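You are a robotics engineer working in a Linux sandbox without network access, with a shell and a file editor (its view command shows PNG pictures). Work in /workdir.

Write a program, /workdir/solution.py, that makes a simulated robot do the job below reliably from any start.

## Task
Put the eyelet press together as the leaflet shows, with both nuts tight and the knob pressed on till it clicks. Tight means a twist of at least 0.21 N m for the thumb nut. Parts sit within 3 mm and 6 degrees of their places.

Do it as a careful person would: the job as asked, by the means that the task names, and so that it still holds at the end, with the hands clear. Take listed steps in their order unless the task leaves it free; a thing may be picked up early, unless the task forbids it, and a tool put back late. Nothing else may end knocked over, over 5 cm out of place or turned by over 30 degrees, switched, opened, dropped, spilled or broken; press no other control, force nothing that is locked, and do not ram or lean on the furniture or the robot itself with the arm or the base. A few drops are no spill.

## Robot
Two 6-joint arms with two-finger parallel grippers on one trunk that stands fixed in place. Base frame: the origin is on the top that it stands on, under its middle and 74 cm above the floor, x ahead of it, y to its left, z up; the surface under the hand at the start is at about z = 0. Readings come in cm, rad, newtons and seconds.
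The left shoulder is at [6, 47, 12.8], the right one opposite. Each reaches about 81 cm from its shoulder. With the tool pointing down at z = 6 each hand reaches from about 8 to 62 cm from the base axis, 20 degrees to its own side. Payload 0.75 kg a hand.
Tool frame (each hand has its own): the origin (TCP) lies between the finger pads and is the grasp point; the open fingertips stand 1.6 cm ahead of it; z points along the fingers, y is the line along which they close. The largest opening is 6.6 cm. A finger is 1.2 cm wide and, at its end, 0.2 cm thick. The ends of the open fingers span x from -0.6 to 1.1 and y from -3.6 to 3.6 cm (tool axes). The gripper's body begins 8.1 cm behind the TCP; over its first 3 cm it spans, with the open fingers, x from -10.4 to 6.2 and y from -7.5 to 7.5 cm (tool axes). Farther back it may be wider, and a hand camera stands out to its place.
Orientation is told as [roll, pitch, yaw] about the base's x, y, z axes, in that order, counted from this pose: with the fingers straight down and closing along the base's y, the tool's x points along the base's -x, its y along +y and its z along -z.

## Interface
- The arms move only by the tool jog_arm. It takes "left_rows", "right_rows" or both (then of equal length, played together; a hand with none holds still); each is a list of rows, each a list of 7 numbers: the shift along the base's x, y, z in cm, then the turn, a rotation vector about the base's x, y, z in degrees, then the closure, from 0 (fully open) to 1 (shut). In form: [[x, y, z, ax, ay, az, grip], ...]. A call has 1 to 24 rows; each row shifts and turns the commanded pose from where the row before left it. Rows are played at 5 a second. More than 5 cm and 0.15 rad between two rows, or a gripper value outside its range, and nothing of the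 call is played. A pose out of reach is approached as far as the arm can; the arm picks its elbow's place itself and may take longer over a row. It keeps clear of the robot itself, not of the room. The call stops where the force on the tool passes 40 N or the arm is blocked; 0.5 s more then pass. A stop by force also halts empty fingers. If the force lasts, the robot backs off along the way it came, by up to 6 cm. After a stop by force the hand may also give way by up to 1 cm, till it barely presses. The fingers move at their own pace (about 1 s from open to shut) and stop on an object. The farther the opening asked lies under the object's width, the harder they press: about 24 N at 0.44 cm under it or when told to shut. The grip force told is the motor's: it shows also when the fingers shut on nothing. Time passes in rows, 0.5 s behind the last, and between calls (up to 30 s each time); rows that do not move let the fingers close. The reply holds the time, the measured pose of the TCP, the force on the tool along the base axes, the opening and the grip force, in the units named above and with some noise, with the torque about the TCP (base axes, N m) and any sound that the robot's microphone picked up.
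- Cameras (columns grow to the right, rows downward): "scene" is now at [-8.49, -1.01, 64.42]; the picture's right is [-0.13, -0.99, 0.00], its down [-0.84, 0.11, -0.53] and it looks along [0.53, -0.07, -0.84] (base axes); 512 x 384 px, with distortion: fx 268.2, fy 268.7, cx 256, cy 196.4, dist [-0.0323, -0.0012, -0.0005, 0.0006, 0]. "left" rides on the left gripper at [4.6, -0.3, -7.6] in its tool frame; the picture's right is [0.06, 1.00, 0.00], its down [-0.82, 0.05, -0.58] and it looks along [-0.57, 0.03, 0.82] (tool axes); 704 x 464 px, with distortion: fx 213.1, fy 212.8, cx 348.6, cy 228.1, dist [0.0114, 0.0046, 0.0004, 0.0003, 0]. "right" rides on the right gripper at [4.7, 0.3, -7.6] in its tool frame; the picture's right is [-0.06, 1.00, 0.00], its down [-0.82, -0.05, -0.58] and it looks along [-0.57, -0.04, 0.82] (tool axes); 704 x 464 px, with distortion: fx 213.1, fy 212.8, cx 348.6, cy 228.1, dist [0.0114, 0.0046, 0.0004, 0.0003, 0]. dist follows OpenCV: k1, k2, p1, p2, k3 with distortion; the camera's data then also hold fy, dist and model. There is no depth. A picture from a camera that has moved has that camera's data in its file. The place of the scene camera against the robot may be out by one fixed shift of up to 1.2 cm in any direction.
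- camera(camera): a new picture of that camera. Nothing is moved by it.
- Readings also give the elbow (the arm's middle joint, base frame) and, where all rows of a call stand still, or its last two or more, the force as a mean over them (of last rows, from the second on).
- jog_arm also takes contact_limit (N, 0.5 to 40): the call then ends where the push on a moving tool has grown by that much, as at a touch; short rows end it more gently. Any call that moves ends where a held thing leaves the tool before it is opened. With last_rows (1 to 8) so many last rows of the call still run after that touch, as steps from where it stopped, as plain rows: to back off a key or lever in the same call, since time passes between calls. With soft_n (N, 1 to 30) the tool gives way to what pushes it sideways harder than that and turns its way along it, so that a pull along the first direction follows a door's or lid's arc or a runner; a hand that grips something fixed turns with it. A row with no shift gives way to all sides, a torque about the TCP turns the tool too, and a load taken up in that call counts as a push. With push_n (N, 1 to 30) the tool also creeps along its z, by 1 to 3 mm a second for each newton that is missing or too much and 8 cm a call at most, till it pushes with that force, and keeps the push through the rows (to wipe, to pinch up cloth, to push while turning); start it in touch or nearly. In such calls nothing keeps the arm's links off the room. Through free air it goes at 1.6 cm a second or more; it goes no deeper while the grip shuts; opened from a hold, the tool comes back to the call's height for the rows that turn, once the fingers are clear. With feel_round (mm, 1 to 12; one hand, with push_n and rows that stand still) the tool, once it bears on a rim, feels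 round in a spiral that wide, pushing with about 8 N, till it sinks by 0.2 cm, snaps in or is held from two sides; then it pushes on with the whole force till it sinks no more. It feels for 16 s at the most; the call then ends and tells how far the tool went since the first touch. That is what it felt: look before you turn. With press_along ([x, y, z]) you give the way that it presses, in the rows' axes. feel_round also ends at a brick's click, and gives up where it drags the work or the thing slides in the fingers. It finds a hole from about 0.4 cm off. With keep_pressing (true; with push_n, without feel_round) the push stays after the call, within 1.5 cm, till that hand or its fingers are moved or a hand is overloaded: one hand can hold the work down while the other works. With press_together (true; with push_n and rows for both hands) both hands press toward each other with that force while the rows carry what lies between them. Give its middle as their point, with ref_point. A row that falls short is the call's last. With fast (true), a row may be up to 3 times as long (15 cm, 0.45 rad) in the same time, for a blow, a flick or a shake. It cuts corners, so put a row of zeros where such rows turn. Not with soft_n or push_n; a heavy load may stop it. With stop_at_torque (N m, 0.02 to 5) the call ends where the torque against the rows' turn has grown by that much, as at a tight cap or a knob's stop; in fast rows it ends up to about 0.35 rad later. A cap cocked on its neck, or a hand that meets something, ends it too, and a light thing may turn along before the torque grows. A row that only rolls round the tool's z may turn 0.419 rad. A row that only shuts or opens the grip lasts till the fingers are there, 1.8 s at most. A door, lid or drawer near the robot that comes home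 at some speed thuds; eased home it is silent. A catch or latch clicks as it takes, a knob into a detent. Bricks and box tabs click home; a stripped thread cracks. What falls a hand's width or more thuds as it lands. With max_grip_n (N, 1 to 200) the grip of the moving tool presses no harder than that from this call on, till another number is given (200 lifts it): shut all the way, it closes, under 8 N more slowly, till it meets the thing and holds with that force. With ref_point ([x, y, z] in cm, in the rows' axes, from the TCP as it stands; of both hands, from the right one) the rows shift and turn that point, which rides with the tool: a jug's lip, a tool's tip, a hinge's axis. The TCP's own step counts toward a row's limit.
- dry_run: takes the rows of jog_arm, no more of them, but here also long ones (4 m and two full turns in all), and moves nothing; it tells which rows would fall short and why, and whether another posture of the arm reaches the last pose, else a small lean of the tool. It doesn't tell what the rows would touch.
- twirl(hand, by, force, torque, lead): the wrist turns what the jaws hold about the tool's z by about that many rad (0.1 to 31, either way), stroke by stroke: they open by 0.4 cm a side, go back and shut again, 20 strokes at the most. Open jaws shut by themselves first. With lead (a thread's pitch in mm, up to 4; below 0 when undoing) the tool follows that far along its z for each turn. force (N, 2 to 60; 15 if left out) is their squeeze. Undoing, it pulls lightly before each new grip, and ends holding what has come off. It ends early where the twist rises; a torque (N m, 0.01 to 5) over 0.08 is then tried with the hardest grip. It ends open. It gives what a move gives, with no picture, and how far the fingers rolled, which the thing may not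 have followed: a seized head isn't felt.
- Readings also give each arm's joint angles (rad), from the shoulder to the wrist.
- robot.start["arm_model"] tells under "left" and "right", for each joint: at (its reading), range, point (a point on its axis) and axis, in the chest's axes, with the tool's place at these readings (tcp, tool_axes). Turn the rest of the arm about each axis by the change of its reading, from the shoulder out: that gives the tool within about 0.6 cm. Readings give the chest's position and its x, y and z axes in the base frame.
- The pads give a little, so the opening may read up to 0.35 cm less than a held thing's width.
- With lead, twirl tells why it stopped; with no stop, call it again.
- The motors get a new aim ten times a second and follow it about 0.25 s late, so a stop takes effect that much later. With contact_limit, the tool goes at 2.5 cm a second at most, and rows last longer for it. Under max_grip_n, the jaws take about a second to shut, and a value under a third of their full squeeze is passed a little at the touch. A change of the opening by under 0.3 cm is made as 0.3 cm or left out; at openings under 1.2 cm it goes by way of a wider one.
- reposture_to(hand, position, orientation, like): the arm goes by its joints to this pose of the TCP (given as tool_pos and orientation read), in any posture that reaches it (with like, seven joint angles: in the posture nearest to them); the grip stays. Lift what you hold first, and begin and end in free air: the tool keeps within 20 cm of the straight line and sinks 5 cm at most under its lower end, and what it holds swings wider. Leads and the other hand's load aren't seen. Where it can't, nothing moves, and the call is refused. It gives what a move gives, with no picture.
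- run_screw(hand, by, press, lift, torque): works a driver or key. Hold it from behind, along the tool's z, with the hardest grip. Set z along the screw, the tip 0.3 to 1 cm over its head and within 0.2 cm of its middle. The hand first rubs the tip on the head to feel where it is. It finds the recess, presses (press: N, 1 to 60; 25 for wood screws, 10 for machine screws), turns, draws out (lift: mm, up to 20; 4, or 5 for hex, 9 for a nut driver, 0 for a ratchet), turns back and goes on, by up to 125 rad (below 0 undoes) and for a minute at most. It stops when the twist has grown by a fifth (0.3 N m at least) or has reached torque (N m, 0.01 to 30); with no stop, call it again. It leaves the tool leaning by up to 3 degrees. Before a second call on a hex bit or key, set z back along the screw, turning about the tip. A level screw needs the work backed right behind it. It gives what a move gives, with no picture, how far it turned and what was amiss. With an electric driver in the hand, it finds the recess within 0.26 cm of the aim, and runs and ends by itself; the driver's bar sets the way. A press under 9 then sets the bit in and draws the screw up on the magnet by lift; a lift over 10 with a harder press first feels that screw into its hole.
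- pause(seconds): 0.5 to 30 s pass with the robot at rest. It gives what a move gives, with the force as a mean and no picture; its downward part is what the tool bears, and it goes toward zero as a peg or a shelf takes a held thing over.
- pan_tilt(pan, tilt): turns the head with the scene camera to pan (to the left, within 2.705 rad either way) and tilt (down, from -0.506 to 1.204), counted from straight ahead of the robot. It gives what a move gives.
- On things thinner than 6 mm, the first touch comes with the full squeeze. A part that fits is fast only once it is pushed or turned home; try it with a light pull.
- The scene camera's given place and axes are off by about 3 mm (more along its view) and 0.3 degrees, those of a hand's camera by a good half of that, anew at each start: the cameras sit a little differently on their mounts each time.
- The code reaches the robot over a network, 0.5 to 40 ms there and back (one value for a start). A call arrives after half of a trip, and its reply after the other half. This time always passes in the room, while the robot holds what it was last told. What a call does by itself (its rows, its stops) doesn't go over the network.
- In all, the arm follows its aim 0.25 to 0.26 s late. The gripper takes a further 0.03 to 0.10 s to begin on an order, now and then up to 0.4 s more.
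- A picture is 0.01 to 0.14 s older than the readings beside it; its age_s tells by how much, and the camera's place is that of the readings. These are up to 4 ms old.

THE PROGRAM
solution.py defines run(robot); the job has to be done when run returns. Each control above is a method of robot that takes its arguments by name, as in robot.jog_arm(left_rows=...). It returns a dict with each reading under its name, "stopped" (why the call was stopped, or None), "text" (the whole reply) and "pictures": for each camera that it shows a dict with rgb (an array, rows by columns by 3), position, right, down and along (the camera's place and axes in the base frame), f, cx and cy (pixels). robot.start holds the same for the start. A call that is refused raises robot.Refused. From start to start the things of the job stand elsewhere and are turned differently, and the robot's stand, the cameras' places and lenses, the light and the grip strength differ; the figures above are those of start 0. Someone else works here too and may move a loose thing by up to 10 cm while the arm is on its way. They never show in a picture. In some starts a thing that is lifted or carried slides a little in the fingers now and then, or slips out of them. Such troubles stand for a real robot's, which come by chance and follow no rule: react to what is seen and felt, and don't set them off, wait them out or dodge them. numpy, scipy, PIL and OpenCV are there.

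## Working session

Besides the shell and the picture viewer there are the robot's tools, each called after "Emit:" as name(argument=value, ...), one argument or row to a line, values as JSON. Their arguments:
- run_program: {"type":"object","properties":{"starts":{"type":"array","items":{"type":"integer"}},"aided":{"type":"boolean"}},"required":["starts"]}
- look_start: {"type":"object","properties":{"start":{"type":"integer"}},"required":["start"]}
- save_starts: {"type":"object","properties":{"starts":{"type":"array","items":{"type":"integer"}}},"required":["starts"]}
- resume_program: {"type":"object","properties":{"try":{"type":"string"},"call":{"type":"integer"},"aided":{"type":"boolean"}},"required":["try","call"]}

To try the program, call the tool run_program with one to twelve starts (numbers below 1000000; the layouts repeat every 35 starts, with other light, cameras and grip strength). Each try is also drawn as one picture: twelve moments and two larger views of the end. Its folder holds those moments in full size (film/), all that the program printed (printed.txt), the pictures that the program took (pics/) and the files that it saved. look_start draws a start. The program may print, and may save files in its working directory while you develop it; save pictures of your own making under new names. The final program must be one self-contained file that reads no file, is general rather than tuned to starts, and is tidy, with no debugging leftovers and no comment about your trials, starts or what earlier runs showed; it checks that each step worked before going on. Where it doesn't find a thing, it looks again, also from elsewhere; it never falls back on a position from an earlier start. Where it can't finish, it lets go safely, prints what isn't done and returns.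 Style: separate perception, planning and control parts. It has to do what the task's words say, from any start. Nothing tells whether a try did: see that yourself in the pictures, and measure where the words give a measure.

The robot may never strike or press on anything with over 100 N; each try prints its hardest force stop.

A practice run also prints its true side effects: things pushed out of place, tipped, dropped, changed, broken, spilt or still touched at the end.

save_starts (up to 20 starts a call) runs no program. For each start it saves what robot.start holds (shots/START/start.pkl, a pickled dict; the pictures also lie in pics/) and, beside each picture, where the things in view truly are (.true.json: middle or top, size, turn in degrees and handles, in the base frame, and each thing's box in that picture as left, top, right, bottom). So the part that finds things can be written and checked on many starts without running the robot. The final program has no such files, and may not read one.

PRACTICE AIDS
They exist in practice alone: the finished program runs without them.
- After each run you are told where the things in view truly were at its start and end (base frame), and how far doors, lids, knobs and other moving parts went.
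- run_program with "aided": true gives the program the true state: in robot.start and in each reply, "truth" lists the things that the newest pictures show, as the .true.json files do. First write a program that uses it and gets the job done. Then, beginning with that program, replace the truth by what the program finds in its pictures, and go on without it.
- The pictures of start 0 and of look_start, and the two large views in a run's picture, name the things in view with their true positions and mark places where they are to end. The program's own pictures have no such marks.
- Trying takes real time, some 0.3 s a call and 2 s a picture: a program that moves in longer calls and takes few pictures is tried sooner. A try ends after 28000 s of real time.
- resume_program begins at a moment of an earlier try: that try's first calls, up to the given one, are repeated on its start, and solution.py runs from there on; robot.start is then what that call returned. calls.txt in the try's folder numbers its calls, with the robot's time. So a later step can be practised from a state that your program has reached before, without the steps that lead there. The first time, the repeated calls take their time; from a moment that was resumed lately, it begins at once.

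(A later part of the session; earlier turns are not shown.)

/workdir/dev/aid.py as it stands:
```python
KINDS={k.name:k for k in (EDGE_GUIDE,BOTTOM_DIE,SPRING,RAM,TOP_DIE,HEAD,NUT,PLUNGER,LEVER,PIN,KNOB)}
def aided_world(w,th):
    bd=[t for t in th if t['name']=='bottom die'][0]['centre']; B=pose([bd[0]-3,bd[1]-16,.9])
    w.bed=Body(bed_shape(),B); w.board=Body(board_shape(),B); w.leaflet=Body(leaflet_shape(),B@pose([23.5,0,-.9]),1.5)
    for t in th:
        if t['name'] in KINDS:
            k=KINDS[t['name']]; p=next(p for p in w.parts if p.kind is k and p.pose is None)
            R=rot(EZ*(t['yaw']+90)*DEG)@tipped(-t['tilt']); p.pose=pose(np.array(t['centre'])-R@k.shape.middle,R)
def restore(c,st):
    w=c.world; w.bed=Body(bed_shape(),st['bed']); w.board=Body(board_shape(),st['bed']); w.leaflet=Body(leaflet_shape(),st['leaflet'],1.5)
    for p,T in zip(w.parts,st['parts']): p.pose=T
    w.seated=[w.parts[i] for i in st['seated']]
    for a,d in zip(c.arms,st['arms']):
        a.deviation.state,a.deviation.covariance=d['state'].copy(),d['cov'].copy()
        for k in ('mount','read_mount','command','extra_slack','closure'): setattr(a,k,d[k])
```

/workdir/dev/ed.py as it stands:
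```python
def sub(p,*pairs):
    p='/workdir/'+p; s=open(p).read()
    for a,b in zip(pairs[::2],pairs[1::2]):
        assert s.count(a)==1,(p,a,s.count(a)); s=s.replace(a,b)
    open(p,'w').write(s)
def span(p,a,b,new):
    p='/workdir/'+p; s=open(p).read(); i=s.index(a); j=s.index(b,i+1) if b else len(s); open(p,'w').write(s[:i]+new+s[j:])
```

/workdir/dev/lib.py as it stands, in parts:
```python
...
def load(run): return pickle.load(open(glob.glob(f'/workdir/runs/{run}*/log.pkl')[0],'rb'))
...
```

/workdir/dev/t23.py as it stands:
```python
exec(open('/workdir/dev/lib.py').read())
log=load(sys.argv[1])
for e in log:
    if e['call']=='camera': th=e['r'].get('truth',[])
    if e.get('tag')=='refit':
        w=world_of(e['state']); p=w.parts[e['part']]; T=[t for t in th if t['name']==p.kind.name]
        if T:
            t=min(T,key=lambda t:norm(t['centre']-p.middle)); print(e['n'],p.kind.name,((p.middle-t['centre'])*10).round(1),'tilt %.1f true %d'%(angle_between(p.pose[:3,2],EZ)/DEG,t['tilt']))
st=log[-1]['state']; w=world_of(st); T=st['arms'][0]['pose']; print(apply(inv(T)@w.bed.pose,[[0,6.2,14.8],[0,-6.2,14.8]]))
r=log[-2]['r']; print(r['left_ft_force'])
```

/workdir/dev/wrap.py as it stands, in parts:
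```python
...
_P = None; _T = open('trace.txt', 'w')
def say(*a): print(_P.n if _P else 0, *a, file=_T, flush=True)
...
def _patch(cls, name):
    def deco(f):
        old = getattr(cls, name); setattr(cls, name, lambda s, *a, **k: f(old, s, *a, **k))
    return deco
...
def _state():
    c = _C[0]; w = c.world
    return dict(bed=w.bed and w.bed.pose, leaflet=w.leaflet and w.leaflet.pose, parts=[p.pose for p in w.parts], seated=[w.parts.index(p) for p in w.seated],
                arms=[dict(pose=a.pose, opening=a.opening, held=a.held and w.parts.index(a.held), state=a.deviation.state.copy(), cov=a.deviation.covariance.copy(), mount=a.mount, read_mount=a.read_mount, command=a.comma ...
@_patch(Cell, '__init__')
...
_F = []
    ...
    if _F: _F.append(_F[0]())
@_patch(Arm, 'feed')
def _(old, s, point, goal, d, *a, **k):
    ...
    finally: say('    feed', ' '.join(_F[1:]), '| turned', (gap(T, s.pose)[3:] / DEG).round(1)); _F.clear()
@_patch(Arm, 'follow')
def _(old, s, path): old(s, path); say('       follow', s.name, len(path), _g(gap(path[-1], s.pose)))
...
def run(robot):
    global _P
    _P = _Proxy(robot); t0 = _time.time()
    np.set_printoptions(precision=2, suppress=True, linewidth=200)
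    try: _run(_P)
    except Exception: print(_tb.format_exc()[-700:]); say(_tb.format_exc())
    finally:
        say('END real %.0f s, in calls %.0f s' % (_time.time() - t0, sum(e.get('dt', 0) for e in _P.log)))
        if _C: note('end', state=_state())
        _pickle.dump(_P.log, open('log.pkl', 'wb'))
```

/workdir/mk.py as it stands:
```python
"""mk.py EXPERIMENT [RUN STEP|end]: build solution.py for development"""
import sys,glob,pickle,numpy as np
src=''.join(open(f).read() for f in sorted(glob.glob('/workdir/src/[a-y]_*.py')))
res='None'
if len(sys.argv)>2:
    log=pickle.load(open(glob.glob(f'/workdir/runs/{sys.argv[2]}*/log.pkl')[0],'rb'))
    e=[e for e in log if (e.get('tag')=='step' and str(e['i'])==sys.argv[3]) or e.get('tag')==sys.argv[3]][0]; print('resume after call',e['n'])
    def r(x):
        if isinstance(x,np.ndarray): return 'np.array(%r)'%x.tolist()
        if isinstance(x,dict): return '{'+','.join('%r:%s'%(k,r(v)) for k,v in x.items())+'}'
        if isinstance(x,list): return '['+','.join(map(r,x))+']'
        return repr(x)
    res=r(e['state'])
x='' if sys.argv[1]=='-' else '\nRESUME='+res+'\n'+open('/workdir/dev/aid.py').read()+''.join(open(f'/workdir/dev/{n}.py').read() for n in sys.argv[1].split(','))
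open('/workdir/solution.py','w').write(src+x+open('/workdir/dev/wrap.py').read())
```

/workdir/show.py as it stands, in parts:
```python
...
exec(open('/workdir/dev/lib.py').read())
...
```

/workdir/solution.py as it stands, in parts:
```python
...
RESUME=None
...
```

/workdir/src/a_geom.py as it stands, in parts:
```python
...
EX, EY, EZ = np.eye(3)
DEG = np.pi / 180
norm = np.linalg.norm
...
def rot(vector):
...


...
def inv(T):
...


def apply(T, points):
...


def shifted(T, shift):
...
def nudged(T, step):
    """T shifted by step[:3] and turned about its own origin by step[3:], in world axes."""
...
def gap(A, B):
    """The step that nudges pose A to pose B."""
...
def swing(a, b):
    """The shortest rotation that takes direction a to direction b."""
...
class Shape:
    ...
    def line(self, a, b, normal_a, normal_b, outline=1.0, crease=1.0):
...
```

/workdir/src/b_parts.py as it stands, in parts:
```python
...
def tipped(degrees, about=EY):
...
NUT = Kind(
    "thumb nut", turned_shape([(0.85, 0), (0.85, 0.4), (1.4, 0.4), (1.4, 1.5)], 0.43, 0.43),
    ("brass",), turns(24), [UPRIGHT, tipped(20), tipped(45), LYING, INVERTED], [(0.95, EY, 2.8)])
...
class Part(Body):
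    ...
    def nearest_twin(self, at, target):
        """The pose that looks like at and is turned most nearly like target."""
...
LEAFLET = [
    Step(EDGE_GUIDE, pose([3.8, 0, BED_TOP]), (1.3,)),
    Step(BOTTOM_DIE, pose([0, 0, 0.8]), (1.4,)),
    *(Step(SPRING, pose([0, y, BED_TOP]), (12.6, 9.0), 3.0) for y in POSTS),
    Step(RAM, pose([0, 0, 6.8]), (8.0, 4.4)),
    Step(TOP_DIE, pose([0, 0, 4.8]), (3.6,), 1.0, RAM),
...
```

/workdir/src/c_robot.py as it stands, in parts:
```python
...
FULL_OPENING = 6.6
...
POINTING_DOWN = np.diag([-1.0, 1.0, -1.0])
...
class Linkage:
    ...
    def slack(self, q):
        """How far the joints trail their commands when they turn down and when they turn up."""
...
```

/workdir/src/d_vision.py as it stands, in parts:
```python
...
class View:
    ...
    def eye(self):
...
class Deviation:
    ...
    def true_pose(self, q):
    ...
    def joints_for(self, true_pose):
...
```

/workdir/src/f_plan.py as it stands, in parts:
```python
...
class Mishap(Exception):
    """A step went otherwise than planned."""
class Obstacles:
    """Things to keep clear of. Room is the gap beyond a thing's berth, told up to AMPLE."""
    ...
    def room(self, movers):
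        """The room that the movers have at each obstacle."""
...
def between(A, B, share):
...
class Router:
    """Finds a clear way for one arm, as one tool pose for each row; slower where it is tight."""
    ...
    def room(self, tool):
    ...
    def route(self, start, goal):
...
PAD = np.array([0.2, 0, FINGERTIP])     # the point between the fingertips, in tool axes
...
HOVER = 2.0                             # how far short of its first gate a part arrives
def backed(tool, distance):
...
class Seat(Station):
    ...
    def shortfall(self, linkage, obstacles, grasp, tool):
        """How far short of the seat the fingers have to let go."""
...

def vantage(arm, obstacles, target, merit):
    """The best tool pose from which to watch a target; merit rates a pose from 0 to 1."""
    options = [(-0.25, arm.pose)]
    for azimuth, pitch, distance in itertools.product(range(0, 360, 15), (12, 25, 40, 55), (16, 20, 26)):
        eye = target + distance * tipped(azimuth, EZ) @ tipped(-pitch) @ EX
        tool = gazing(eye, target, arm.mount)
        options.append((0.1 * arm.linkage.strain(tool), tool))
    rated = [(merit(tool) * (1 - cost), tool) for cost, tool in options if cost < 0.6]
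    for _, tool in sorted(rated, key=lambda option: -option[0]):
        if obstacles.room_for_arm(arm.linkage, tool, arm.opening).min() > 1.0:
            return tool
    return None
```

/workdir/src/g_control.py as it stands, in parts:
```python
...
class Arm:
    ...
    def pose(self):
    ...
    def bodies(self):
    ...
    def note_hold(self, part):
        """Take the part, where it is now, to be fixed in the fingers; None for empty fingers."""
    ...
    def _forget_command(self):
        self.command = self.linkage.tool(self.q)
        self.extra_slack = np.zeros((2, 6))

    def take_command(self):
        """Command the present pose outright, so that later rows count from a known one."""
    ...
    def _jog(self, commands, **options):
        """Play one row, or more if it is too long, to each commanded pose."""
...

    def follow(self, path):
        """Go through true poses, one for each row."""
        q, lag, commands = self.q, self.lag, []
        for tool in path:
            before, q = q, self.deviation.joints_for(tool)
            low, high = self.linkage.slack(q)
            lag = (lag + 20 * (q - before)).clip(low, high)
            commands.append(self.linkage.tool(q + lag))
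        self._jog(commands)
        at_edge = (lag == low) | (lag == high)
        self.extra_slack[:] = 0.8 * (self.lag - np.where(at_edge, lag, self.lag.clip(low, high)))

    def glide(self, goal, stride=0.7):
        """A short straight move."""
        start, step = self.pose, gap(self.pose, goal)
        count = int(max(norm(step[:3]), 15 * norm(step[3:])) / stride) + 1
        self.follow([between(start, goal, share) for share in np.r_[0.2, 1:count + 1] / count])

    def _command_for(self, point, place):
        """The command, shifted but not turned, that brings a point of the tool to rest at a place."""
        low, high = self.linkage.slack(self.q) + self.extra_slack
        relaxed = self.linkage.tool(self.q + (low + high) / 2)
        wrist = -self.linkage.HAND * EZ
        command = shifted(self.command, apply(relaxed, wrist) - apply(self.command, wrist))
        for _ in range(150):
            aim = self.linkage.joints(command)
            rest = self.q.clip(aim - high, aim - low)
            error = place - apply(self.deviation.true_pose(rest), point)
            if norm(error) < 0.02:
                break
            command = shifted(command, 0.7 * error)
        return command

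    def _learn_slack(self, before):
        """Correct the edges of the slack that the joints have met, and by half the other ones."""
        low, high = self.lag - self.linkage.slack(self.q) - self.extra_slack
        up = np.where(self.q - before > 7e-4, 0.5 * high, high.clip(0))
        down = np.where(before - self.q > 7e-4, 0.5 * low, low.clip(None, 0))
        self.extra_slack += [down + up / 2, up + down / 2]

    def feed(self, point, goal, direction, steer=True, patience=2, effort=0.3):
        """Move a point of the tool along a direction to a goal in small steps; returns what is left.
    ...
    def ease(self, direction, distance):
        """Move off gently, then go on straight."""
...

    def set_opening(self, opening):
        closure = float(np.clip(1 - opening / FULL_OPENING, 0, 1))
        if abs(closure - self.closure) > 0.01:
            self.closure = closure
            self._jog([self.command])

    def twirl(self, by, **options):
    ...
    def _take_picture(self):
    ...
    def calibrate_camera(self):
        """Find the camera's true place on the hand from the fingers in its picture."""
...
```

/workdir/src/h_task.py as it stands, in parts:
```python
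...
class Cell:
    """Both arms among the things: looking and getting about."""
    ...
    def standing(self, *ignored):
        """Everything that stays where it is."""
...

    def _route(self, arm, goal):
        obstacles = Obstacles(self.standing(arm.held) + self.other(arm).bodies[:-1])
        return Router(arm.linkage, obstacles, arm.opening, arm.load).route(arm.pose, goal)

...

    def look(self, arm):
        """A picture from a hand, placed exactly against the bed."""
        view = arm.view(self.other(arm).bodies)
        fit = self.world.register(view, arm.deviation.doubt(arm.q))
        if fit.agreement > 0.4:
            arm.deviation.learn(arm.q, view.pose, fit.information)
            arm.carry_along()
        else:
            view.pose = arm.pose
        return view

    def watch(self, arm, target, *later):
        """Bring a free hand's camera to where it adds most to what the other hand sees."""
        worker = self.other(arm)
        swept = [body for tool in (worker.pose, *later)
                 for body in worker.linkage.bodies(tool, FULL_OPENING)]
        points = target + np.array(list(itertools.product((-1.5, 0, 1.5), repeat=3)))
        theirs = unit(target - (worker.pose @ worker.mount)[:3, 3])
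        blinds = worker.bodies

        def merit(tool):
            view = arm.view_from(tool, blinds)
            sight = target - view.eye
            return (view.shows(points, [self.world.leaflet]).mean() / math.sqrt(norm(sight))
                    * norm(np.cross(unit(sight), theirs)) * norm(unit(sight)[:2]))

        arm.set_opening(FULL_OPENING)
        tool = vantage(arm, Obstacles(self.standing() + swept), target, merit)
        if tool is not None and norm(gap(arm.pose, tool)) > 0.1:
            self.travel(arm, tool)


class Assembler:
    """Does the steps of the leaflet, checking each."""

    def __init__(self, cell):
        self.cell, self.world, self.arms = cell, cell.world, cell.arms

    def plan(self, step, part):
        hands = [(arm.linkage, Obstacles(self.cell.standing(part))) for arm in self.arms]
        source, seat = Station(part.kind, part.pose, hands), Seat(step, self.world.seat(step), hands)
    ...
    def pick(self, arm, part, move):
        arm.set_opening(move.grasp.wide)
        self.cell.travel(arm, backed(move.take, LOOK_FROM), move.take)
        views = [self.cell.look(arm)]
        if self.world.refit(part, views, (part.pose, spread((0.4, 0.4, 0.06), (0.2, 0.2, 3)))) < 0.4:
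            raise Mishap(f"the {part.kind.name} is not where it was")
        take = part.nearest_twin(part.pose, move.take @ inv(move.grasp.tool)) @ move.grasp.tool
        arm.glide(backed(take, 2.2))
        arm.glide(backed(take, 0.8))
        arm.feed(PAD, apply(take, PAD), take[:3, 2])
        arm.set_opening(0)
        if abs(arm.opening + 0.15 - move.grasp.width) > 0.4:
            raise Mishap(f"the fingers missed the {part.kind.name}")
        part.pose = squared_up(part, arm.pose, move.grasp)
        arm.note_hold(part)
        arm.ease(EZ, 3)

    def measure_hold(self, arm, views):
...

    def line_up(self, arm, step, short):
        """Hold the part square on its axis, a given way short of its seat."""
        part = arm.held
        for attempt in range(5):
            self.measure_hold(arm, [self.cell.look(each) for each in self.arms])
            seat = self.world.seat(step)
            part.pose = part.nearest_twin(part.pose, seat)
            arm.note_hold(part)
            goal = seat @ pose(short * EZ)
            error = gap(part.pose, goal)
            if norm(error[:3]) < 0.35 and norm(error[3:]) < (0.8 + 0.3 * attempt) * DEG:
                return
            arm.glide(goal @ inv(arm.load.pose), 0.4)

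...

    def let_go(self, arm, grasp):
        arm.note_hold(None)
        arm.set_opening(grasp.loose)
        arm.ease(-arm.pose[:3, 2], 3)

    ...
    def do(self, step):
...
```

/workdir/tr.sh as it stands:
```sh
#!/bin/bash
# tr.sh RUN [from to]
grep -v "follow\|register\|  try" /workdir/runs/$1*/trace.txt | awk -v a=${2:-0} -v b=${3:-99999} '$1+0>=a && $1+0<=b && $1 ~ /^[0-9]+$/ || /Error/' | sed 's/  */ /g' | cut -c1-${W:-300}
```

View /workdir/view/a.png

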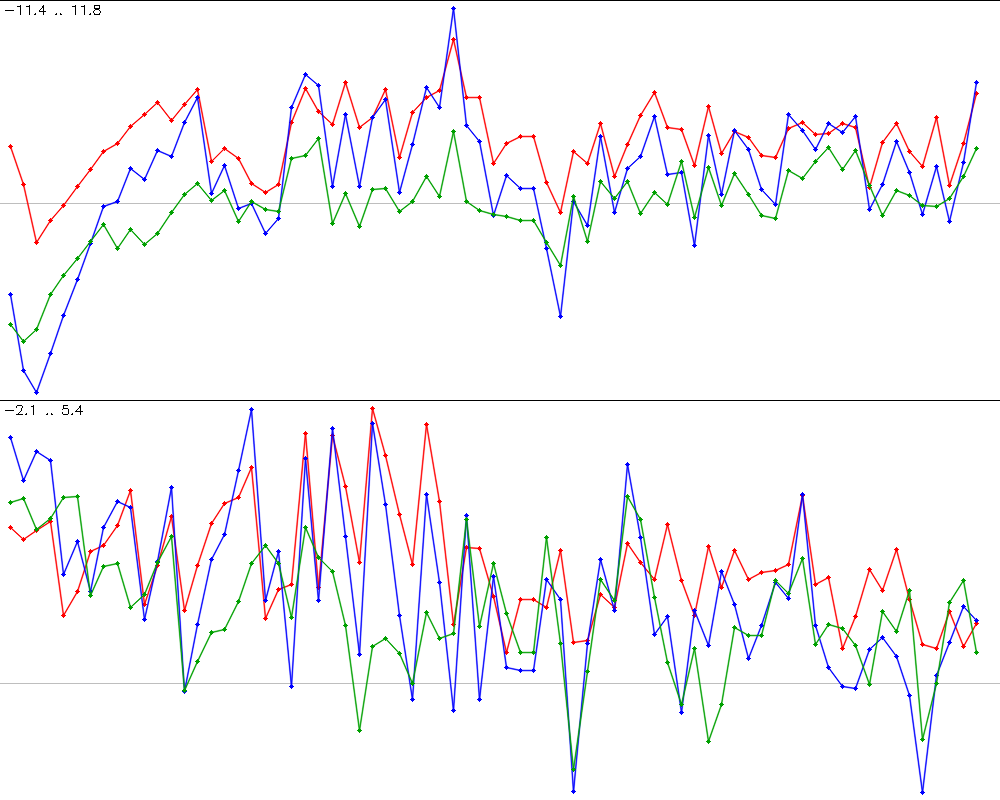

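```bash
cd /workdir && python3 - <<'EOF'
exec(open('dev/ed.py').read())
span('src/g_control.py','    def follow(self','    def set_opening','''    def follow(self, path):
        """Go through true poses, one for each row."""
        q, lag, commands = self.deviation.joints_for(nudged(self.pose, self.trim)), self.lag, []
        for tool in path:
            before, q = q, self.deviation.joints_for(nudged(tool, self.trim))
            lag = (lag + 20 * (q - before)).clip(*self.linkage.slack(q))
            commands.append(self.linkage.tool(q + lag))
        self._jog(commands)

    def glide(self, goal, stride=0.7):
        """A short straight move."""
        start, step = self.pose, gap(self.pose, goal)
        count = int(max(norm(step[:3]), 15 * norm(step[3:])) / stride) + 1
        self.follow([between(start, goal, share) for share in np.r_[0.2, 1:count + 1] / count])

    def withdraw(self, shift):
        self.trim = np.zeros(6)
        self.glide(shifted(self.pose, shift))

    def aim(self, goal, direction, point, tolerance=0.07):
        """Come up to a pose along a direction, again and again, till a point of the tool is in line.

        Each run-up turns every joint the same way, so that what it misses by can be trimmed away.
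        """
        back = shifted(goal, -0.7 * direction)
        end = self.deviation.joints_for(goal)
        run = end - self.deviation.joints_for(back)
        run[:3] = np.copysign(np.abs(run[:3]).clip(0.007), run[:3])
        run_up = [self.deviation.true_pose(end - share * run) for share in (1, 1, 0.5, 0.15, 0)]
        for attempt in range(6):
            self.follow([back] + run_up)
            self.trim += (0.5 if self.trim.any() else 0.85) * gap(self.pose, goal).clip(-0.3, 0.3)
            miss = np.cross(apply(goal, point) - apply(self.pose, point), direction)
            if norm(miss) < tolerance * (1 + 0.15 * attempt):
                return

    def slide(self, goal, direction, stride=0.8):
        """Go on along a direction up to a pose, giving way sideways; returns how far is left."""
        while (left := gap(self.pose, goal)[:3] @ direction) > 0.1:
            start, step = self.pose, min(stride, left + 0.05)
            in_line = between(start, shifted(goal, -left * direction), 0.5)
            self.follow([shifted(in_line, share * step * direction) for share in (0.5, 1)])
            if gap(start, self.pose)[:3] @ direction < 0.5 * step:
                break
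        return gap(self.pose, goal)[:3] @ direction

    def relax(self):
        """Take the pressure off whatever the hand touches, without moving it."""
        self._jog([self.linkage.tool(self.q + self.linkage.slack(self.q).mean(0))])

''')
sub('src/g_control.py',"        self.extra_slack = np.zeros((2, 6))\n","        self.trim = np.zeros(6)\n")
sub('src/f_plan.py','def vantage(','def vantages(','"""The best tool pose from which to watch a target; merit','"""Tool poses from which to watch a target, the best first; merit',"""            return tool
    return None
""","""            yield tool
""")
span('src/h_task.py','    def _route(','    def look(','''    def _go(self, arm, goal):
        obstacles = Obstacles(self.standing(arm.held) + self.other(arm).bodies[:-1])
        path = Router(arm.linkage, obstacles, arm.opening, arm.load).route(arm.pose, goal)
        if path:
            arm.trim = np.zeros(6)
            arm.follow(path)
        return bool(path)

    def park(self, arm):
        goal = pose([20, 50 * arm.side, 24], tipped(-45 * arm.side, EZ) @ POINTING_DOWN)
        if not arm.held and norm(gap(arm.pose, goal)) > 2:
            self._go(arm, goal)

    def travel(self, arm, goal, *later):
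        """Go to a tool pose; the other arm makes room for it and for any later poses."""
        other = self.other(arm)
        in_the_way = Obstacles(other.bodies[:-1])
        if any(in_the_way.room(arm.linkage.bodies(tool, FULL_OPENING)).min() < 1 for tool in (goal, *later)):
            self.park(other)
        if not self._go(arm, goal):
            self.park(other)
            if not self._go(arm, goal):
                raise Mishap(f"no clear way for the {arm.name} arm")

''')
span('src/h_task.py','        tool = vantage(','class Assembler','''        for tool in itertools.islice(vantages(arm, Obstacles(self.standing() + swept), target, merit), 12):
            if norm(gap(arm.pose, tool)) < 0.1 or self._go(arm, tool):
                return


''')
sub('src/h_task.py','''        arm.glide(backed(take, 2.2))
        arm.glide(backed(take, 0.8))
        arm.feed(PAD, apply(take, PAD), take[:3, 2])
''','''        arm.glide(backed(take, 3.0))
        arm.aim(backed(take, 2.3), take[:3, 2], PAD, 0.15)
        arm.slide(take, take[:3, 2], 1.3)
''',"arm.ease(EZ, 3)","arm.withdraw(3 * EZ)","arm.ease(-arm.pose[:3, 2], 3)","arm.withdraw(-3 * arm.pose[:3, 2])")
span('src/h_task.py','    def line_up(','    def let_go(','''    def holding_at(self, arm, step, short):
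        """The tool pose that holds the part on its axis, a given way short of its seat."""
        part, seat = arm.held, self.world.seat(step)
        part.pose = part.nearest_twin(part.pose, seat)
        arm.note_hold(part)
        return seat @ pose(short * EZ) @ inv(arm.load.pose)

    def thread(self, arm, step, gate):
        """Get the part's leading end through a gate."""
        axis = self.world.seat(step)[:3, 2]
        for attempt in range(10):
            if attempt % 3 == 0:
                for _ in range(3):
                    self.measure_hold(arm, [self.cell.look(each) for each in self.arms])
                    ready = self.holding_at(arm, step, gate + 1.0)
                    turn = norm(gap(arm.pose, ready)[3:])
                    arm.glide(ready)
                    if turn < 3 * DEG:
                        break
            aside = 0.09 * (attempt > 3) * swing(EZ, axis) @ rot(2.4 * attempt * EZ) @ EX
            before, within = (shifted(self.holding_at(arm, step, gate + way), aside) for way in (0.3, -0.4))
            arm.aim(before, -axis, arm.load.pose[:3, 3])
            if arm.slide(within, -axis) < 0.18:
                return
            arm.glide(shifted(arm.pose, 0.6 * axis))
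        raise Mishap(f"the {step.kind.name} would not go in")

    def insert(self, arm, step, move):
        seat = move.target
        self.cell.travel(arm, shifted(move.leave, (step.gates[0] + HOVER) * seat.axis), move.leave)
        release = seat.shortfall(*seat.hands[move.hand], move.grasp, move.leave)
        stops = [gate + 0.8 for gate in step.gates[1:]] + [release]
        for gate, stop in zip(step.gates, stops):
            self.cell.watch(self.cell.other(arm), apply(self.world.seat(step), gate * EZ), move.leave)
            self.thread(arm, step, gate)
            for _ in range(3):
                left = arm.slide(self.holding_at(arm, step, stop), -seat.axis)
                if left < 0.2:
                    break
            if left > 0.2 and step.kind is not NUT:
                raise Mishap(f"the {step.kind.name} stuck {left:.1f} cm short")

''')
span('dev/wrap.py',"@_patch(Arm, 'feed')","@_patch(Arm, 'follow')",'''def _traced(name):
    @_patch(Arm, name)
    def _(old, s, goal, d, *a, **k):
        point = s.load.pose[:3, 3] if s.load else PAD
        B = np.eye(3) if abs(d[2]) > .99 else swing(EZ, -d); f = lambda: '%.0f,%.0f,%.0f' % tuple((apply(s.pose, point) - apply(goal, point)) @ B * 100 + .0); _F[:] = [f]
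        try: return old(s, goal, d, *a, **k)
        finally: say('    ' + name, ' '.join(_F[1:]), '|', '%.1f %.1f %.1f' % tuple(gap(goal, s.pose)[3:] / DEG), 'F', *[e for e in _P.log if e['call'] == 'jog_arm'][-1]['r'][s.name + '_ft_force']); _F.clear()
_traced('aim'); _traced('slide')
''')
sub('dev/wrap.py',"extra_slack=a.extra_slack.copy()","trim=a.trim.copy()","print(_tb.format_exc()[-700:]);","print(_tb.format_exc().split('\\n')[-2]);")
sub('dev/aid.py',"'extra_slack'","'trim'")
EOF
python3 mk.py x9
```

```text
(no output)
```

Emit:
run_program(
  starts=[0,8],
  aided=true,
)

```text
start 0: the program ran to its end; ended at 317 s after 252 calls; force stops 0; side effects: none; picture: runs/024_start0/film.png
truly, at the start (base frame, cm): bottom die middle [27.0, 13.0, 5.2], turned -90.0 degrees; edge guide middle [15.3, 32.3, 1.8], turned -54.0 degrees; return spring middle [21.7, 14.9, 3.2], turned 108.0 degrees; return spring middle [8.5, 18.6, 2.3], turned 45.0 degrees; ram bar middle [41.3, 28.5, 1.7], turned -64.0 degrees; top die middle [30.9, 33.9, 3.2], turned 144.0 degrees; press head middle [27.9, -40.6, 4.0], turned 79.0 degrees; plunger middle [29.8, 28.9, 3.4], turned 144.0 degrees; cam lever middle [36.1, -3.3, 5.5], turned 162.0 degrees; pivot pin middle [28.6, -29.0, 3.1], turned -92.0 degrees; thumb nut middle [15.4, -26.5, 1.7], turned 1.0 degrees; thumb nut middle [7.7, -24.0, 0.8], turned -30.0 degrees; lever knob middle [7.1, -31.8, 1.8], turned 28.0 degrees; packing card middle [52.5, 74.8, 6.4], turned 0.0 degrees; roll of pouch cloth middle [50.4, -75.0, 4.2], turned -180.0 degrees; packing card middle [52.5, 78.4, 6.4], turned 0.0 degrees
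truly, at the end (base frame, cm): bottom die middle [24.0, -3.0, 3.4], turned -75.0 degrees; edge guide middle [27.8, -3.0, 4.0], turned -90.0 degrees; return spring middle [24.1, 3.2, 5.4], turned 61.0 degrees; return spring middle [24.0, -9.2, 5.4], turned 0.0 degrees; ram bar middle [24.0, -3.1, 8.5], turned -90.0 degrees; top die middle [24.0, -3.1, 8.2], turned 93.0 degrees; press head middle [23.9, -3.1, 15.2], turned 90.0 degrees; plunger middle [29.8, 28.9, 3.4], turned 144.0 degrees; cam lever middle [36.1, -3.3, 5.5], turned 163.0 degrees; pivot pin middle [28.5, -29.0, 3.0], turned -95.0 degrees; thumb nut middle [15.4, -26.5, 1.7], turned 1.0 degrees; thumb nut middle [7.7, -24.0, 0.8], turned -30.0 degrees; lever knob middle [7.1, -31.8, 1.8], turned 28.0 degrees; press bed middle [24.0, -3.0, 8.3], turned -90.0 degrees; press kit board middle [29.0, -3.0, 2.5], turned -90.0 degrees; press leaflet middle [57.7, -7.1, 13.3], turned -92.0 degrees

start 8: the program ran to its end; ended at 307 s after 239 calls; force stops 0; side effects: none; picture: runs/024_start8/film.png
truly, at the start (base frame, cm): bottom die middle [32.0, 18.0, 5.2], turned -90.0 degrees; edge guide middle [8.9, 18.3, 0.9], turned -84.0 degrees; return spring middle [17.9, 36.0, 3.2], turned 33.0 degrees; return spring middle [27.6, 37.2, 3.2], turned 34.0 degrees; ram bar middle [42.5, 27.0, 1.7], turned -90.0 degrees; top die middle [32.0, 24.0, 3.8], turned -90.0 degrees; press head middle [46.9, -27.0, 4.0], turned 29.0 degrees; plunger middle [47.4, 31.0, 3.4], turned -2.0 degrees; cam lever middle [39.1, -13.3, 5.5], turned 37.0 degrees; pivot pin middle [33.6, -24.0, 3.1], turned -92.0 degrees; thumb nut middle [20.5, -16.7, 1.7], turned -4.0 degrees; thumb nut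 middle [14.5, -15.3, 0.8], turned -101.0 degrees; lever knob middle [10.1, -30.7, 1.8], turned 81.0 degrees; press bed middle [29.0, 2.0, 8.3], turned -90.0 degrees; press kit board middle [34.0, 2.0, 2.5], turned -90.0 degrees; press leaflet middle [62.5, 2.0, 13.3], turned -90.0 degrees
truly, at the end (base frame, cm): bottom die middle [29.0, 2.0, 3.4], turned -83.0 degrees; edge guide middle [32.8, 2.0, 4.0], turned -90.0 degrees; return spring middle [29.1, 8.2, 5.4], turned -75.0 degrees; return spring middle [29.1, -4.3, 5.4], turned -75.0 degrees; ram bar middle [29.1, 2.0, 8.5], turned -90.0 degrees; top die middle [29.0, 2.0, 8.2], turned -105.0 degrees; press head middle [28.9, 1.9, 15.2], turned 90.0 degrees; plunger middle [47.4, 31.0, 3.4], turned -2.0 degrees; cam lever middle [39.1, -13.3, 5.5], turned 37.0 degrees; pivot pin middle [33.5, -24.0, 3.0], turned -95.0 degrees; thumb nut middle [20.5, -16.7, 1.7], turned -4.0 degrees; thumb nut middle [14.5, -15.3, 0.8], turned -101.0 degrees; lever knob middle [10.1, -30.7, 1.8], turned 81.0 degrees; press bed middle [29.0, 2.0, 8.3], turned -90.0 degrees; press kit board middle [34.0, 2.0, 2.5], turned -90.0 degrees; press leaflet middle [62.5, 2.0, 13.3], turned -90.0 degrees
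solution.py:614: RuntimeWarning: overflow encountered in multiply
  return (4 * np.array(maps)).clip(0, 255).astype(np.uint8)
```

```bash
cd /workdir && W=210 ./tr.sh 024_start0 | grep -v opening; python3 dev/t23.py 024_start8
```

```text
14 STEP 0 edge guide real 20
14 plan L 0.5 | [15.4 32.1 3.1] lean 0 az 0 q5 -4 | [27.8 -3.2 5.3] lean 0 az 0 q5 23 Seat 0.2s
17 refit edge guide [ 0.2 0.2 -0.2 mm 0.0 0.0 -0.4] 0.92 at [-86.8 353.2 -0.2 mm 0.0 0.0 35.6] [17]
19 aim 5,-8,18 | 0.0 0.1 -0.3 F 0.6 -1.2 1.9
21 slide 8,-9,130 7,-5,-9 | 0.1 -0.0 0.3 F 0.4 0.5 1.8
27 refit edge guide [ -0.0 0.2 -1.8 mm 0.2 -0.0 -0.0] 0.81 at [ 36.0 0.9 52.1 mm 0.1 -0.1 -0.1] [26, 27]
30 aim -8,14,-28 -3,6,19 | 0.1 -0.3 -0.4 F -0.7 -1.0 1.8
32 slide 7,-2,16 0,8,-14 | 0.4 0.1 0.2 F -1.1 4.5 -0.5
33 slide -0,6,1 | 0.1 -0.0 0.2 F 1.2 0.6 3.1
37 refit edge guide [ -0.3 0.3 0.1 mm 0.2 0.1 0.2] 0.85 at [ 37.7 0.3 22.1 mm 0.2 0.1 0.2] [36, 37]
37 STEP 1 bottom die real 64
37 plan L 0.5 | [27.1 12.8 7. ] lean 0 az 0 q5 2 | [24.1 -3.1 5.2] lean 0 az 0 q5 -25 Seat 0.6s
40 refit bottom die [ 0.2 0.2 0.1 mm 0.0 0.0 0.0] 0.68 at [ 30.2 160.1 26.1 mm 0.0 0.0 0.0] [40]
42 aim -1,1,6 | -0.0 -0.1 0.2 F 0.4 -0.2 0.8
44 slide -7,-0,112 8,3,-4 | 0.0 0.1 0.1 F 0.1 -0.3 1.5
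49 refit bottom die [ 0.0 0.0 0.3 mm -0.1 -0.1 -0.0] 0.70 at [ -2.3 -1.2 41.5 mm 0.2 -0.2 0.0] [48, 49]
51 aim 0,4,-10 | -0.1 -0.0 -0.3 F 0.4 -0.7 0.0
52 slide 6,5,-4 | 0.1 -0.1 0.1 F -0.2 -0.2 1.5
54 slide 6,6,20 -5,9,3 | 0.2 0.1 0.3 F 0.2 2.3 2.0
58 refit bottom die [ -0.1 0.3 0.1 mm -0.1 -0.2 -0.0] 0.76 at [ -0.1 0.3 8.1 mm -0.1 -0.2 -0.0] [57, 58]
58 STEP 2 return spring real 99
58 plan L 0.0 | [21.6 14.9 5.1] lean 20 az -27 q5 -61 | [24. 3.3 7.3] lean 20 az -75 q5 11 Seat 3.3s
61 refit return spring [ 0.3 -0.4 -0.0 mm 0.1 0.0 -0.0] 0.52 at [-22.7 178.6 -0.0 mm 0.1 0.0 0.0] [61]
63 aim -3,13,-1 | 0.2 0.0 0.1 F -1.2 0.5 2.5
65 slide -3,-3,111 7,-12,8 | 0.0 0.0 0.0 F 0.7 -1.1 1.8
72 refit return spring [ -0.4 0.2 -0.0 mm -0.1 -0.1 0.0] 0.53 at [ 1.9 63.1 165.0 mm -0.4 -0.3 0.0] [71, 72]
77 aim -2,10,6 9,3,-14 -20,-5,8 -6,-5,6 | 0.2 -0.1 0.1 F 0.7 -0.7 2.7
78 slide -7,-3,-8 | 0.1 -0.1 0.1 F -1.1 -0.3 2.0
81 slide -2,-7,151 -0,-3,71 -2,7,3 | 0.2 -0.1 0.3 F -0.7 -0.3 1.8
83 refit return spring [ 0.2 0.0 -2.1 mm 0.0 -0.0 -0.0] 0.53 at [ -0.3 62.6 118.2 mm 0.2 -0.2 0.0] [82, 83]
87 aim 12,12,9 -3,10,-3 8,-0,-5 | 0.1 0.0 0.0 F 0.5 -0.8 2.5
88 slide 10,3,4 | 0.1 -0.0 0.1 F 0.0 -0.8 1.4
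99 slide 9,-7,791 7,-1,714 -5,-3,627 -1,-3,546 2,-6,476 2,-1,402 6,-4,327 8,-6,247 8,-7,163 6,-6,71 8,-6,-14 | 0.3 -0.2 0.0 F -1.1 -0.6 1.6
103 refit return spring [ 0.8 -0.2 -1.8 mm -0.5 -0.2 -0.0] 0.55 at [ 0.8 61.8 20.2 mm -0.5 -0.2 -0.0] [102, 103]
103 STEP 3 return spring real 188
103 plan L 0.0 | [ 8.3 18.7 4.2] lean 30 az -30 q5 -108 | [23.9 -8.9 7.3] lean 30 az -75 q5 5 Seat 2.2s
106 refit return spring [ -1.5 1.3 0.2 mm 0.0 0.2 0.0] 0.54 at [-156.5 217.2 -8.8 mm 0.0 0.2 0.0] [106]
108 aim 3,6,17 | -0.1 -0.0 -0.2 F -0.8 -0.2 2.0
111 slide -12,12,122 -8,12,11 -2,13,-7 | 0.1 0.1 0.2 F 1.0 0.4 0.7
118 refit return spring [ 0.7 -2.0 -0.1 mm -0.4 -0.1 -0.0] 0.52 at [ 2.7 -63.6 169.3 mm -0.4 -0.3 0.0] [117, 118]
122 aim 4,23,-3 -10,-2,10 -6,-4,-10 | -0.0 -0.2 -0.2 F 2.2 -7.4 1.0
123 slide -4,2,-16 | -0.1 0.1 -0.0 F 1.7 -6.0 1.1
126 slide 1,-2,154 0,-2,83 -10,5,-3 | -0.2 -0.0 -0.2 F 0.6 -1.7 1.0
128 refit return spring [ -0.3 1.0 0.4 mm -0.0 -0.0 -0.0] 0.54 at [ -1.4 -60.7 120.2 mm -0.3 -0.2 0.0] [127, 128]
130 aim 3,4,3 | -0.1 -0.2 -0.1 F -0.1 -0.2 1.0
131 slide 9,-2,-5 | 0.0 0.1 0.0 F -1.1 0.5 1.1
144 slide 6,6,778 4,4,712 5,-2,640 6,0,575 6,-0,513 4,-1,448 5,-1,383 3,1,313 1,-0,251 3,-1,190 3,1,114 3,-2,37 3,1,5 | 0.1 0.0 0.1 F -0.5 1.2 4.1
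148 refit return spring [ 0.6 -0.7 -1.3 mm -0.9 -0.4 0.0] 0.63 at [ 0.6 -62.7 20.7 mm -0.9 -0.4 0.0] [147, 148]
148 STEP 4 ram bar real 273
148 plan L 0.5 | [41.3 28.5 3. ] lean 10 az -64 q5 45 | [24. -3. 9.8] lean 10 az -90 q5 22 Seat 0.2s
151 refit ram bar [ 0.2 -0.1 -0.1 mm 0.0 -0.0 0.1] 0.92 at [173.2 314.9 -0.1 mm 0.0 -0.0 26.1] [151]
153 aim 7,8,18 | -0.3 -0.2 -0.0 F 0.3 -0.4 1.9
155 slide -2,5,122 -13,-4,-10 | 0.3 -0.0 -0.4 F 1.3 -0.7 1.1
160 refit ram bar [ -0.0 -0.0 -0.3 mm -0.2 -0.0 0.0] 0.86 at [ -3.6 1.2 166.7 mm 0.1 -0.2 0.0] [159, 160]
163 aim -14,9,-38 6,1,20 | -0.1 -0.0 0.1 F 1.7 -6.6 -0.2
164 slide 3,-2,1 | -0.1 0.1 0.2 F 2.1 -5.7 -0.3
167 slide 3,2,151 1,-2,64 -5,7,-25 | -0.0 0.3 0.0 F -0.4 -3.1 -1.5
169 refit ram bar [ 0.1 0.1 0.1 mm 0.0 -0.0 -0.0] 0.87 at [ -0.8 0.4 117.5 mm -0.0 0.3 -0.0] [168, 169]
176 aim 9,1,3 -8,15,5 4,16,-9 4,-16,-6 -11,3,-8 6,-10,16 | -0.1 -0.1 0.1 F 0.4 -0.7 -0.1
178 slide 13,-9,37 10,-6,34 | -0.5 -0.2 0.0 F 0.7 -0.8 9.3
183 aim 12,2,4 -18,12,2 15,11,4 2,-1,-12 | -0.1 -0.1 -0.0 F 1.3 -0.9 -0.9
184 slide 4,-4,1 | -0.2 -0.1 0.1 F -0.5 -0.4 -0.4
190 slide 6,-4,325 6,-5,249 2,4,177 5,6,99 3,6,32 -0,1,2 | -0.4 -0.2 0.3 F 0.9 1.5 2.5
194 refit ram bar [ -0.2 0.3 0.1 mm -0.0 -0.3 0.3] 0.90 at [ -0.2 0.3 68.1 mm -0.0 -0.3 0.3] [193, 194]
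194 STEP 5 top die real 357
194 plan L 0.0 | [30.9 33.9 5.9] lean 10 az -21 q5 -9 | [24. -3. 10.7] lean 10 az -73 q5 5 Seat 1.4s
197 refit top die [ 0.4 0.5 0.2 mm -0.0 -0.1 -0.0] 0.77 at [ 69.4 369.5 0.2 mm -0.0 -0.1 -0.0] [197]
200 aim -11,19,27 -2,9,-3 | -0.1 0.3 0.4 F -0.4 -0.7 1.5
202 slide -2,11,99 4,12,-0 | 0.1 -0.2 0.2 F 0.3 0.3 2.4
207 refit top die [ 0.1 -0.4 -1.6 mm -0.1 -0.0 -0.0] 0.73 at [ -2.9 -0.4 104.4 mm 0.1 -0.2 -0.0] [206, 207]
214 aim -12,18,-3 -9,11,4 7,6,2 -13,24,-10 14,-8,6 -1,-2,-4 | 0.0 0.1 -0.2 F 0.3 0.6 0.6
216 slide 9,-8,20 1,-7,-20 | 0.0 -0.2 0.2 F 1.5 -4.6 0.4
221 slide 2,-8,173 5,-8,125 6,-8,57 6,-9,12 6,-7,-0 | -0.2 -0.3 0.1 F -0.7 0.3 0.8
225 refit top die [ 0.6 -0.8 1.5 mm 0.4 -0.0 0.0] 0.77 at [ 0.5 -0.5 49.7 mm 0.4 -0.3 -0.0] [224, 225]
225 STEP 6 press head real 416
225 plan R 0.0 | [ 27.9 -40.4 5.8] lean 0 az 0 q5 -62 | [24. -2.8 17. ] lean 0 az 0 q5 -22 Seat 0.1s
228 refit press head [ 0.2 -2.5 0.3 mm 0.0 0.0 -0.1] 0.82 at [ 39.2 -378.5 0.3 mm 0.0 0.0 -11.1] [228]
230 aim 7,-6,2 | 0.0 0.1 0.1 F 0.7 0.2 0.1
232 slide 9,-11,107 1,-2,3 | -0.2 -0.2 -0.1 F 0.5 -0.6 2.1
240 refit press head [ 0.0 0.9 -0.1 mm 0.1 -0.0 -0.1] 0.70 at [ -2.9 1.2 164.1 mm -0.7 0.3 -0.1] [239, 240]
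243 aim 38,-9,-22 -4,-2,-32 | -0.2 0.2 -0.3 F 3.8 6.6 0.1
244 slide 1,0,-0 | -0.2 -0.3 0.1 F 2.4 6.3 -1.5
248 slide 5,2,233 2,-2,144 1,-8,54 -1,-8,1 | -0.1 -0.4 0.1 F 2.3 7.8 0.4
252 refit press head [ -0.6 -0.3 0.4 mm 0.1 0.0 -0.0] 0.70 at [ -0.6 -0.3 112.4 mm 0.1 0.0 -0.0] [251, 252]
252 END real 489 s, in calls 469 s
17 edge guide [ 0.6 -0.5 -0.5] tilt 0.0 true 0
27 edge guide [ 0.1 -0.3 -0.1] tilt 0.4 true 0
39 edge guide [ 0.1 -0.1 -0. ] tilt 0.1 true 0
42 bottom die [ 0.1 -0.1  0.2] tilt 0.0 true 0
53 bottom die [ 0.3 -0.   0.3] tilt 0.1 true 0
66 bottom die [ 0.6 -0.2  0.2] tilt 0.2 true 0
69 return spring [ 1.3 -0.7  0.1] tilt 0.1 true 0
78 return spring [ 0.4  0.5 -3.5] tilt 0.2 true 0
87 return spring [ 0.6 -0.3 -4.3] tilt 0.2 true 0
106 return spring [ 0.5  0.4 -0.2] tilt 0.2 true 0
110 return spring [-0.8 -0.8 -0. ] tilt 0.1 true 0
121 return spring [-0.5 -0.4  1.7] tilt 0.0 true 0
130 return spring [-0.1  0.   2.3] tilt 0.5 true 0
150 return spring [-0.2  0.3 -2.2] tilt 0.2 true 0
153 ram bar [ 0.3 -0.   0.3] tilt 0.0 true 0
162 ram bar [-0.6 -0.  -0.1] tilt 0.2 true 0
171 ram bar [-0.5 -1.2  1.1] tilt 0.2 true 0
186 ram bar [ 0.4 -0.2 -0. ] tilt 0.3 true 0
189 top die [-0.1 -0.2  0.1] tilt 0.0 true 0
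198 top die [-0.2 -0.3  0.7] tilt 0.2 true 0
210 top die [ 0.6 -0.8 -0.6] tilt 0.4 true 0
213 press head [ 0.5 -0.1  0.5] tilt 0.2 true 0
226 press head [-1.   0.4 -0.2] tilt 0.3 true 0
239 press head [0.2 0.5 0.2] tilt 0.2 true 0
[[-0.76  5.08  8.27]
 [-4.16 -5.65 13.47]]
Traceback (most recent call last):
  File "/workdir/dev/t23.py", line 10, in <module>
    r=log[-2]['r']; print(r['left_ft_force'])
      ~~~~~~~^^^^^
KeyError: 'r'
```

```bash
cd /workdir && python3 - <<'EOF'
exec(open('dev/ed.py').read())
sub('src/g_control.py',"(0.5 if self.trim.any() else 0.85)","(0.35 if self.trim.any() else 0.7)")
sub('src/d_vision.py',"(4 * np.array(maps)).clip(0, 255)","(4 * np.array(maps).clip(0, 63))")
EOF
cat >> dev/aid.py <<'EOF'
def begin(robot):
    c=Cell(robot)
    if RESUME:
        restore(c,RESUME)
        for a in c.arms: a._take_picture()
        return c
    aided_world(c.world,robot.start['truth'])
    for a in c.arms: a.take_command(); a.calibrate_camera()
    for a in c.arms: c.park(a)
    for a in c.arms:
        for x,y in ((-10,20),(10,20)):
            c.travel(a,pose(apply(c.world.bed.pose,[x,y*a.side,20.5]),rot(-EZ*80*DEG*a.side)@rot(-EY*10*DEG)@POINTING_DOWN)); c.look(a)
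    return c
def tell(c,name,arm=None):
    for a in ([arm] if arm else c.arms): c.look(a)
    say('TRUTH',[(t['centre'],t['tilt'],t['yaw']) for t in _P.truth if t['name']==name])
EOF
cat > dev/x9.py <<'EOF'
def run(robot):
    c=begin(robot); A=Assembler(c)
    for st in LEAFLET[len(c.world.seated):]: A.do(st)
EOF
cat > dev/x11.py <<'EOF'
def run(robot):
    c=begin(robot); A=Assembler(c); w=c.world; step=LEAFLET[7]; part=w.parts[7]
    move=A.plan(step,part); arm=c.arms[move.hand]; A.pick(arm,part,move)
    c.travel(arm,shifted(move.leave,(1.8+HOVER)*EZ),move.leave); c.watch(c.other(arm),apply(w.seat(step),1.8*EZ),move.leave)
    A.measure_hold(arm,[c.look(e) for e in c.arms]); arm.glide(A.holding_at(arm,step,2.8))
    arm.aim(A.holding_at(arm,step,2.1),-EZ,arm.load.pose[:3,3]); arm.slide(A.holding_at(arm,step,1.4),-EZ); tell(c,'thumb nut')
    arm.slide(A.holding_at(arm,step,1.0),-EZ); tell(c,'thumb nut')
    arm.relax(); A.let_go(arm,move.grasp); tell(c,'thumb nut')
    arm=c.arms[0]; arm.set_opening(4.4); top=part.pose[2,3]+1.5
    T=pose([*w.seat(step)[:2,3],top+1.6-1.0],rot(-EZ*70*DEG)@POINTING_DOWN); c.travel(arm,backed(T,3.5),T); c.watch(c.other(arm),part.middle,T); tell(c,'thumb nut')
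    arm.aim(backed(T,1.5),-EZ,PAD); arm.slide(T,-EZ)
    for i in range(4):
        arm.twirl(31,force=15,torque=.3,lead=1.25); say(gap(T,arm.pose),arm.opening,arm.q); tell(c,'thumb nut')
EOF
python3 mk.py x11 024_start0 end
```

```text
resume after call 252
```

Emit:
resume_program(
  try="024_start0",
  call=252,
  aided=true,
)

```text
start 0: the program ran to its end; ended at 648 s after 55 calls; force stops 0; side effects: press nut0 is still touched; picture: runs/025_start0/film.png
truly, at the start (base frame, cm): bottom die middle [27.0, 13.0, 5.2], turned -90.0 degrees; edge guide middle [15.3, 32.3, 1.8], turned -54.0 degrees; return spring middle [21.7, 14.9, 3.2], turned 108.0 degrees; return spring middle [8.5, 18.6, 2.3], turned 45.0 degrees; ram bar middle [41.3, 28.5, 1.7], turned -64.0 degrees; top die middle [30.9, 33.9, 3.2], turned 144.0 degrees; press head middle [27.9, -40.6, 4.0], turned 79.0 degrees; plunger middle [29.8, 28.9, 3.4], turned 144.0 degrees; cam lever middle [36.1, -3.3, 5.5], turned 162.0 degrees; pivot pin middle [28.6, -29.0, 3.1], turned -92.0 degrees; thumb nut middle [15.4, -26.5, 1.7], turned 1.0 degrees; thumb nut middle [7.7, -24.0, 0.8], turned -30.0 degrees; lever knob middle [7.1, -31.8, 1.8], turned 28.0 degrees; packing card middle [52.5, 74.8, 6.4], turned 0.0 degrees; roll of pouch cloth middle [50.4, -75.0, 4.2], turned -180.0 degrees; packing card middle [52.5, 78.4, 6.4], turned 0.0 degrees
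truly, at the end (base frame, cm): bottom die middle [24.0, -3.0, 3.4], turned -75.0 degrees; edge guide middle [27.8, -3.0, 4.0], turned -90.0 degrees; return spring middle [24.1, 3.1, 5.4], turned 61.0 degrees; return spring middle [24.1, -9.3, 5.4], turned 0.0 degrees; ram bar middle [24.0, -3.1, 8.5], turned -90.0 degrees; top die middle [24.1, -3.1, 8.2], turned 93.0 degrees; press head middle [24.0, -3.1, 15.2], turned 90.0 degrees; plunger middle [29.8, 28.9, 3.4], turned 144.0 degrees; cam lever middle [36.1, -3.3, 5.5], turned 163.0 degrees; pivot pin middle [28.4, -29.0, 3.0], turned -96.0 degrees; thumb nut middle [24.0, 3.1, 15.0], turned -149.0 degrees; thumb nut middle [7.7, -24.0, 0.8], turned -30.0 degrees; lever knob middle [7.1, -31.8, 1.8], turned 28.0 degrees; press bed middle [24.0, -3.1, 8.3], turned -90.0 degrees; press kit board middle [29.0, -3.0, 2.5], turned -90.0 degrees; press leaflet middle [57.7, -7.1, 13.3], turned -92.0 degrees
```

```bash
cd /workdir && W=420 ./tr.sh 025; tail -12 runs/025_start0/calls.txt; python3 show.py 025 20 21 37 38 42 43 45 46 -f -r -z1 >/dev/null 2>&1
```

```text
2 plan R 0.5 | [ 15.4 -26.5 3.2] lean 10 az 136 q5 -89 | [24. 3.2 16.2] lean 10 az 75 q5 -5 Seat 1.2s
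3 opening right 4.40 -> 4.39
5 refit thumb nut [ -0.2 -0.3 0.1 mm 0.0 0.0 0.0] 0.82 at [-86.2 -235.3 0.6 mm 0.0 0.0 0.0] [5]
7 aim 6,1,12 | 0.2 -0.2 0.1 F 0.9 0.1 1.3
9 slide -1,-4,114 -4,-18,-3 | 0.1 -0.2 -0.2 F 1.1 -0.3 2.2
10 opening right 0.00 -> 2.72
16 refit thumb nut [ -0.1 -0.3 0.1 mm -0.1 0.0 0.0] 0.84 at [ -1.6 59.8 168.8 mm -0.2 0.1 -0.0] [15, 16]
20 aim 8,-18,-12 -6,11,13 8,-1,-3 | 0.1 -0.0 -0.2 F 2.4 6.6 1.3
21 slide 7,-3,3 | 0.2 -0.1 -0.0 F 3.2 8.6 1.4
23 TRUTH [([24.0, 3.1, 16.1], 1, -59.0), ([7.7, -24.0, 0.8], 0, -30.0)]
24 slide 1,2,9 | 0.1 -0.2 0.0 F 2.4 4.0 1.0
26 TRUTH [([23.9, 3.2, 15.7], 1, -59.0), ([7.7, -24.0, 0.8], 0, -30.0)]
28 opening right 3.50 -> 3.51
31 TRUTH [([24.0, 3.2, 15.4], 0, -59.0), ([7.7, -24.0, 0.8], 0, -30.0)]
32 opening left 4.40 -> 4.37
35 opening right 6.60 -> 6.61
38 TRUTH [([24.0, 3.2, 15.4], 0, -59.0), ([7.7, -24.0, 0.8], 0, -30.0)]
41 aim -8,30,5 -8,-5,20 -5,-7,4 | 0.2 -0.1 -0.2 F 3.1 -6.4 1.4
43 slide -3,-9,85 -4,-9,-7 | -0.2 -0.2 -0.1 F -1.2 0.6 0.5
44 > twirl fingers rolled: 8.919 | strokes: 5
44 [ 0.01 0.05 -0.27 -0. 0.05 -2.97] 6.61 [-1.19 0.44 1.16 0.03 1.58 3.06]
46 TRUTH [([24.0, 3.2, 15.2], 0, 155.0), ([7.7, -24.0, 0.8], 0, -30.0)]
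47 > twirl fingers rolled: 5.061 | strokes: 7
47 [ 0.54 0.59 -1.06 0.01 0.07 -2.57] 6.39 [-1.18 0.45 1.17 0.04 1.58 2.67]
49 TRUTH [([24.0, 3.2, 15.1], 0, -151.0), ([7.7, -24.0, 0.8], 0, -30.0)]
50 > twirl fingers rolled: 6.318 | strokes: 5
50 [-0.18 -0.15 -1.91 0.01 0.06 -2.98] 6.59 [-1.2 0.45 1.19 0.04 1.54 3.06]
52 TRUTH [([24.0, 3.1, 15.0], 0, -149.0), ([7.7, -24.0, 0.8], 0, -30.0)]
53 > twirl fingers rolled: 0.0 | strokes: 0 | stopped: the grip shut on nothing
53 [ 0.04 -0.2 -1.42 0.02 0.05 -2.98] 2.72 [-1.2 0.45 1.18 0.04 1.55 3.06]
55 TRUTH [([24.0, 3.1, 15.0], 0, -149.0), ([7.7, -24.0, 0.8], 0, -30.0)]
55 END real 494 s, in calls 489 s
296 443.2 s twirl
297 443.2 s camera
298 443.4 s camera
299 535.3 s twirl
300 535.3 s camera
301 535.5 s camera
302 612.7 s twirl
303 612.8 s camera
304 613.0 s camera
305 647.7 s twirl
306 647.7 s camera
307 647.9 s camera
```

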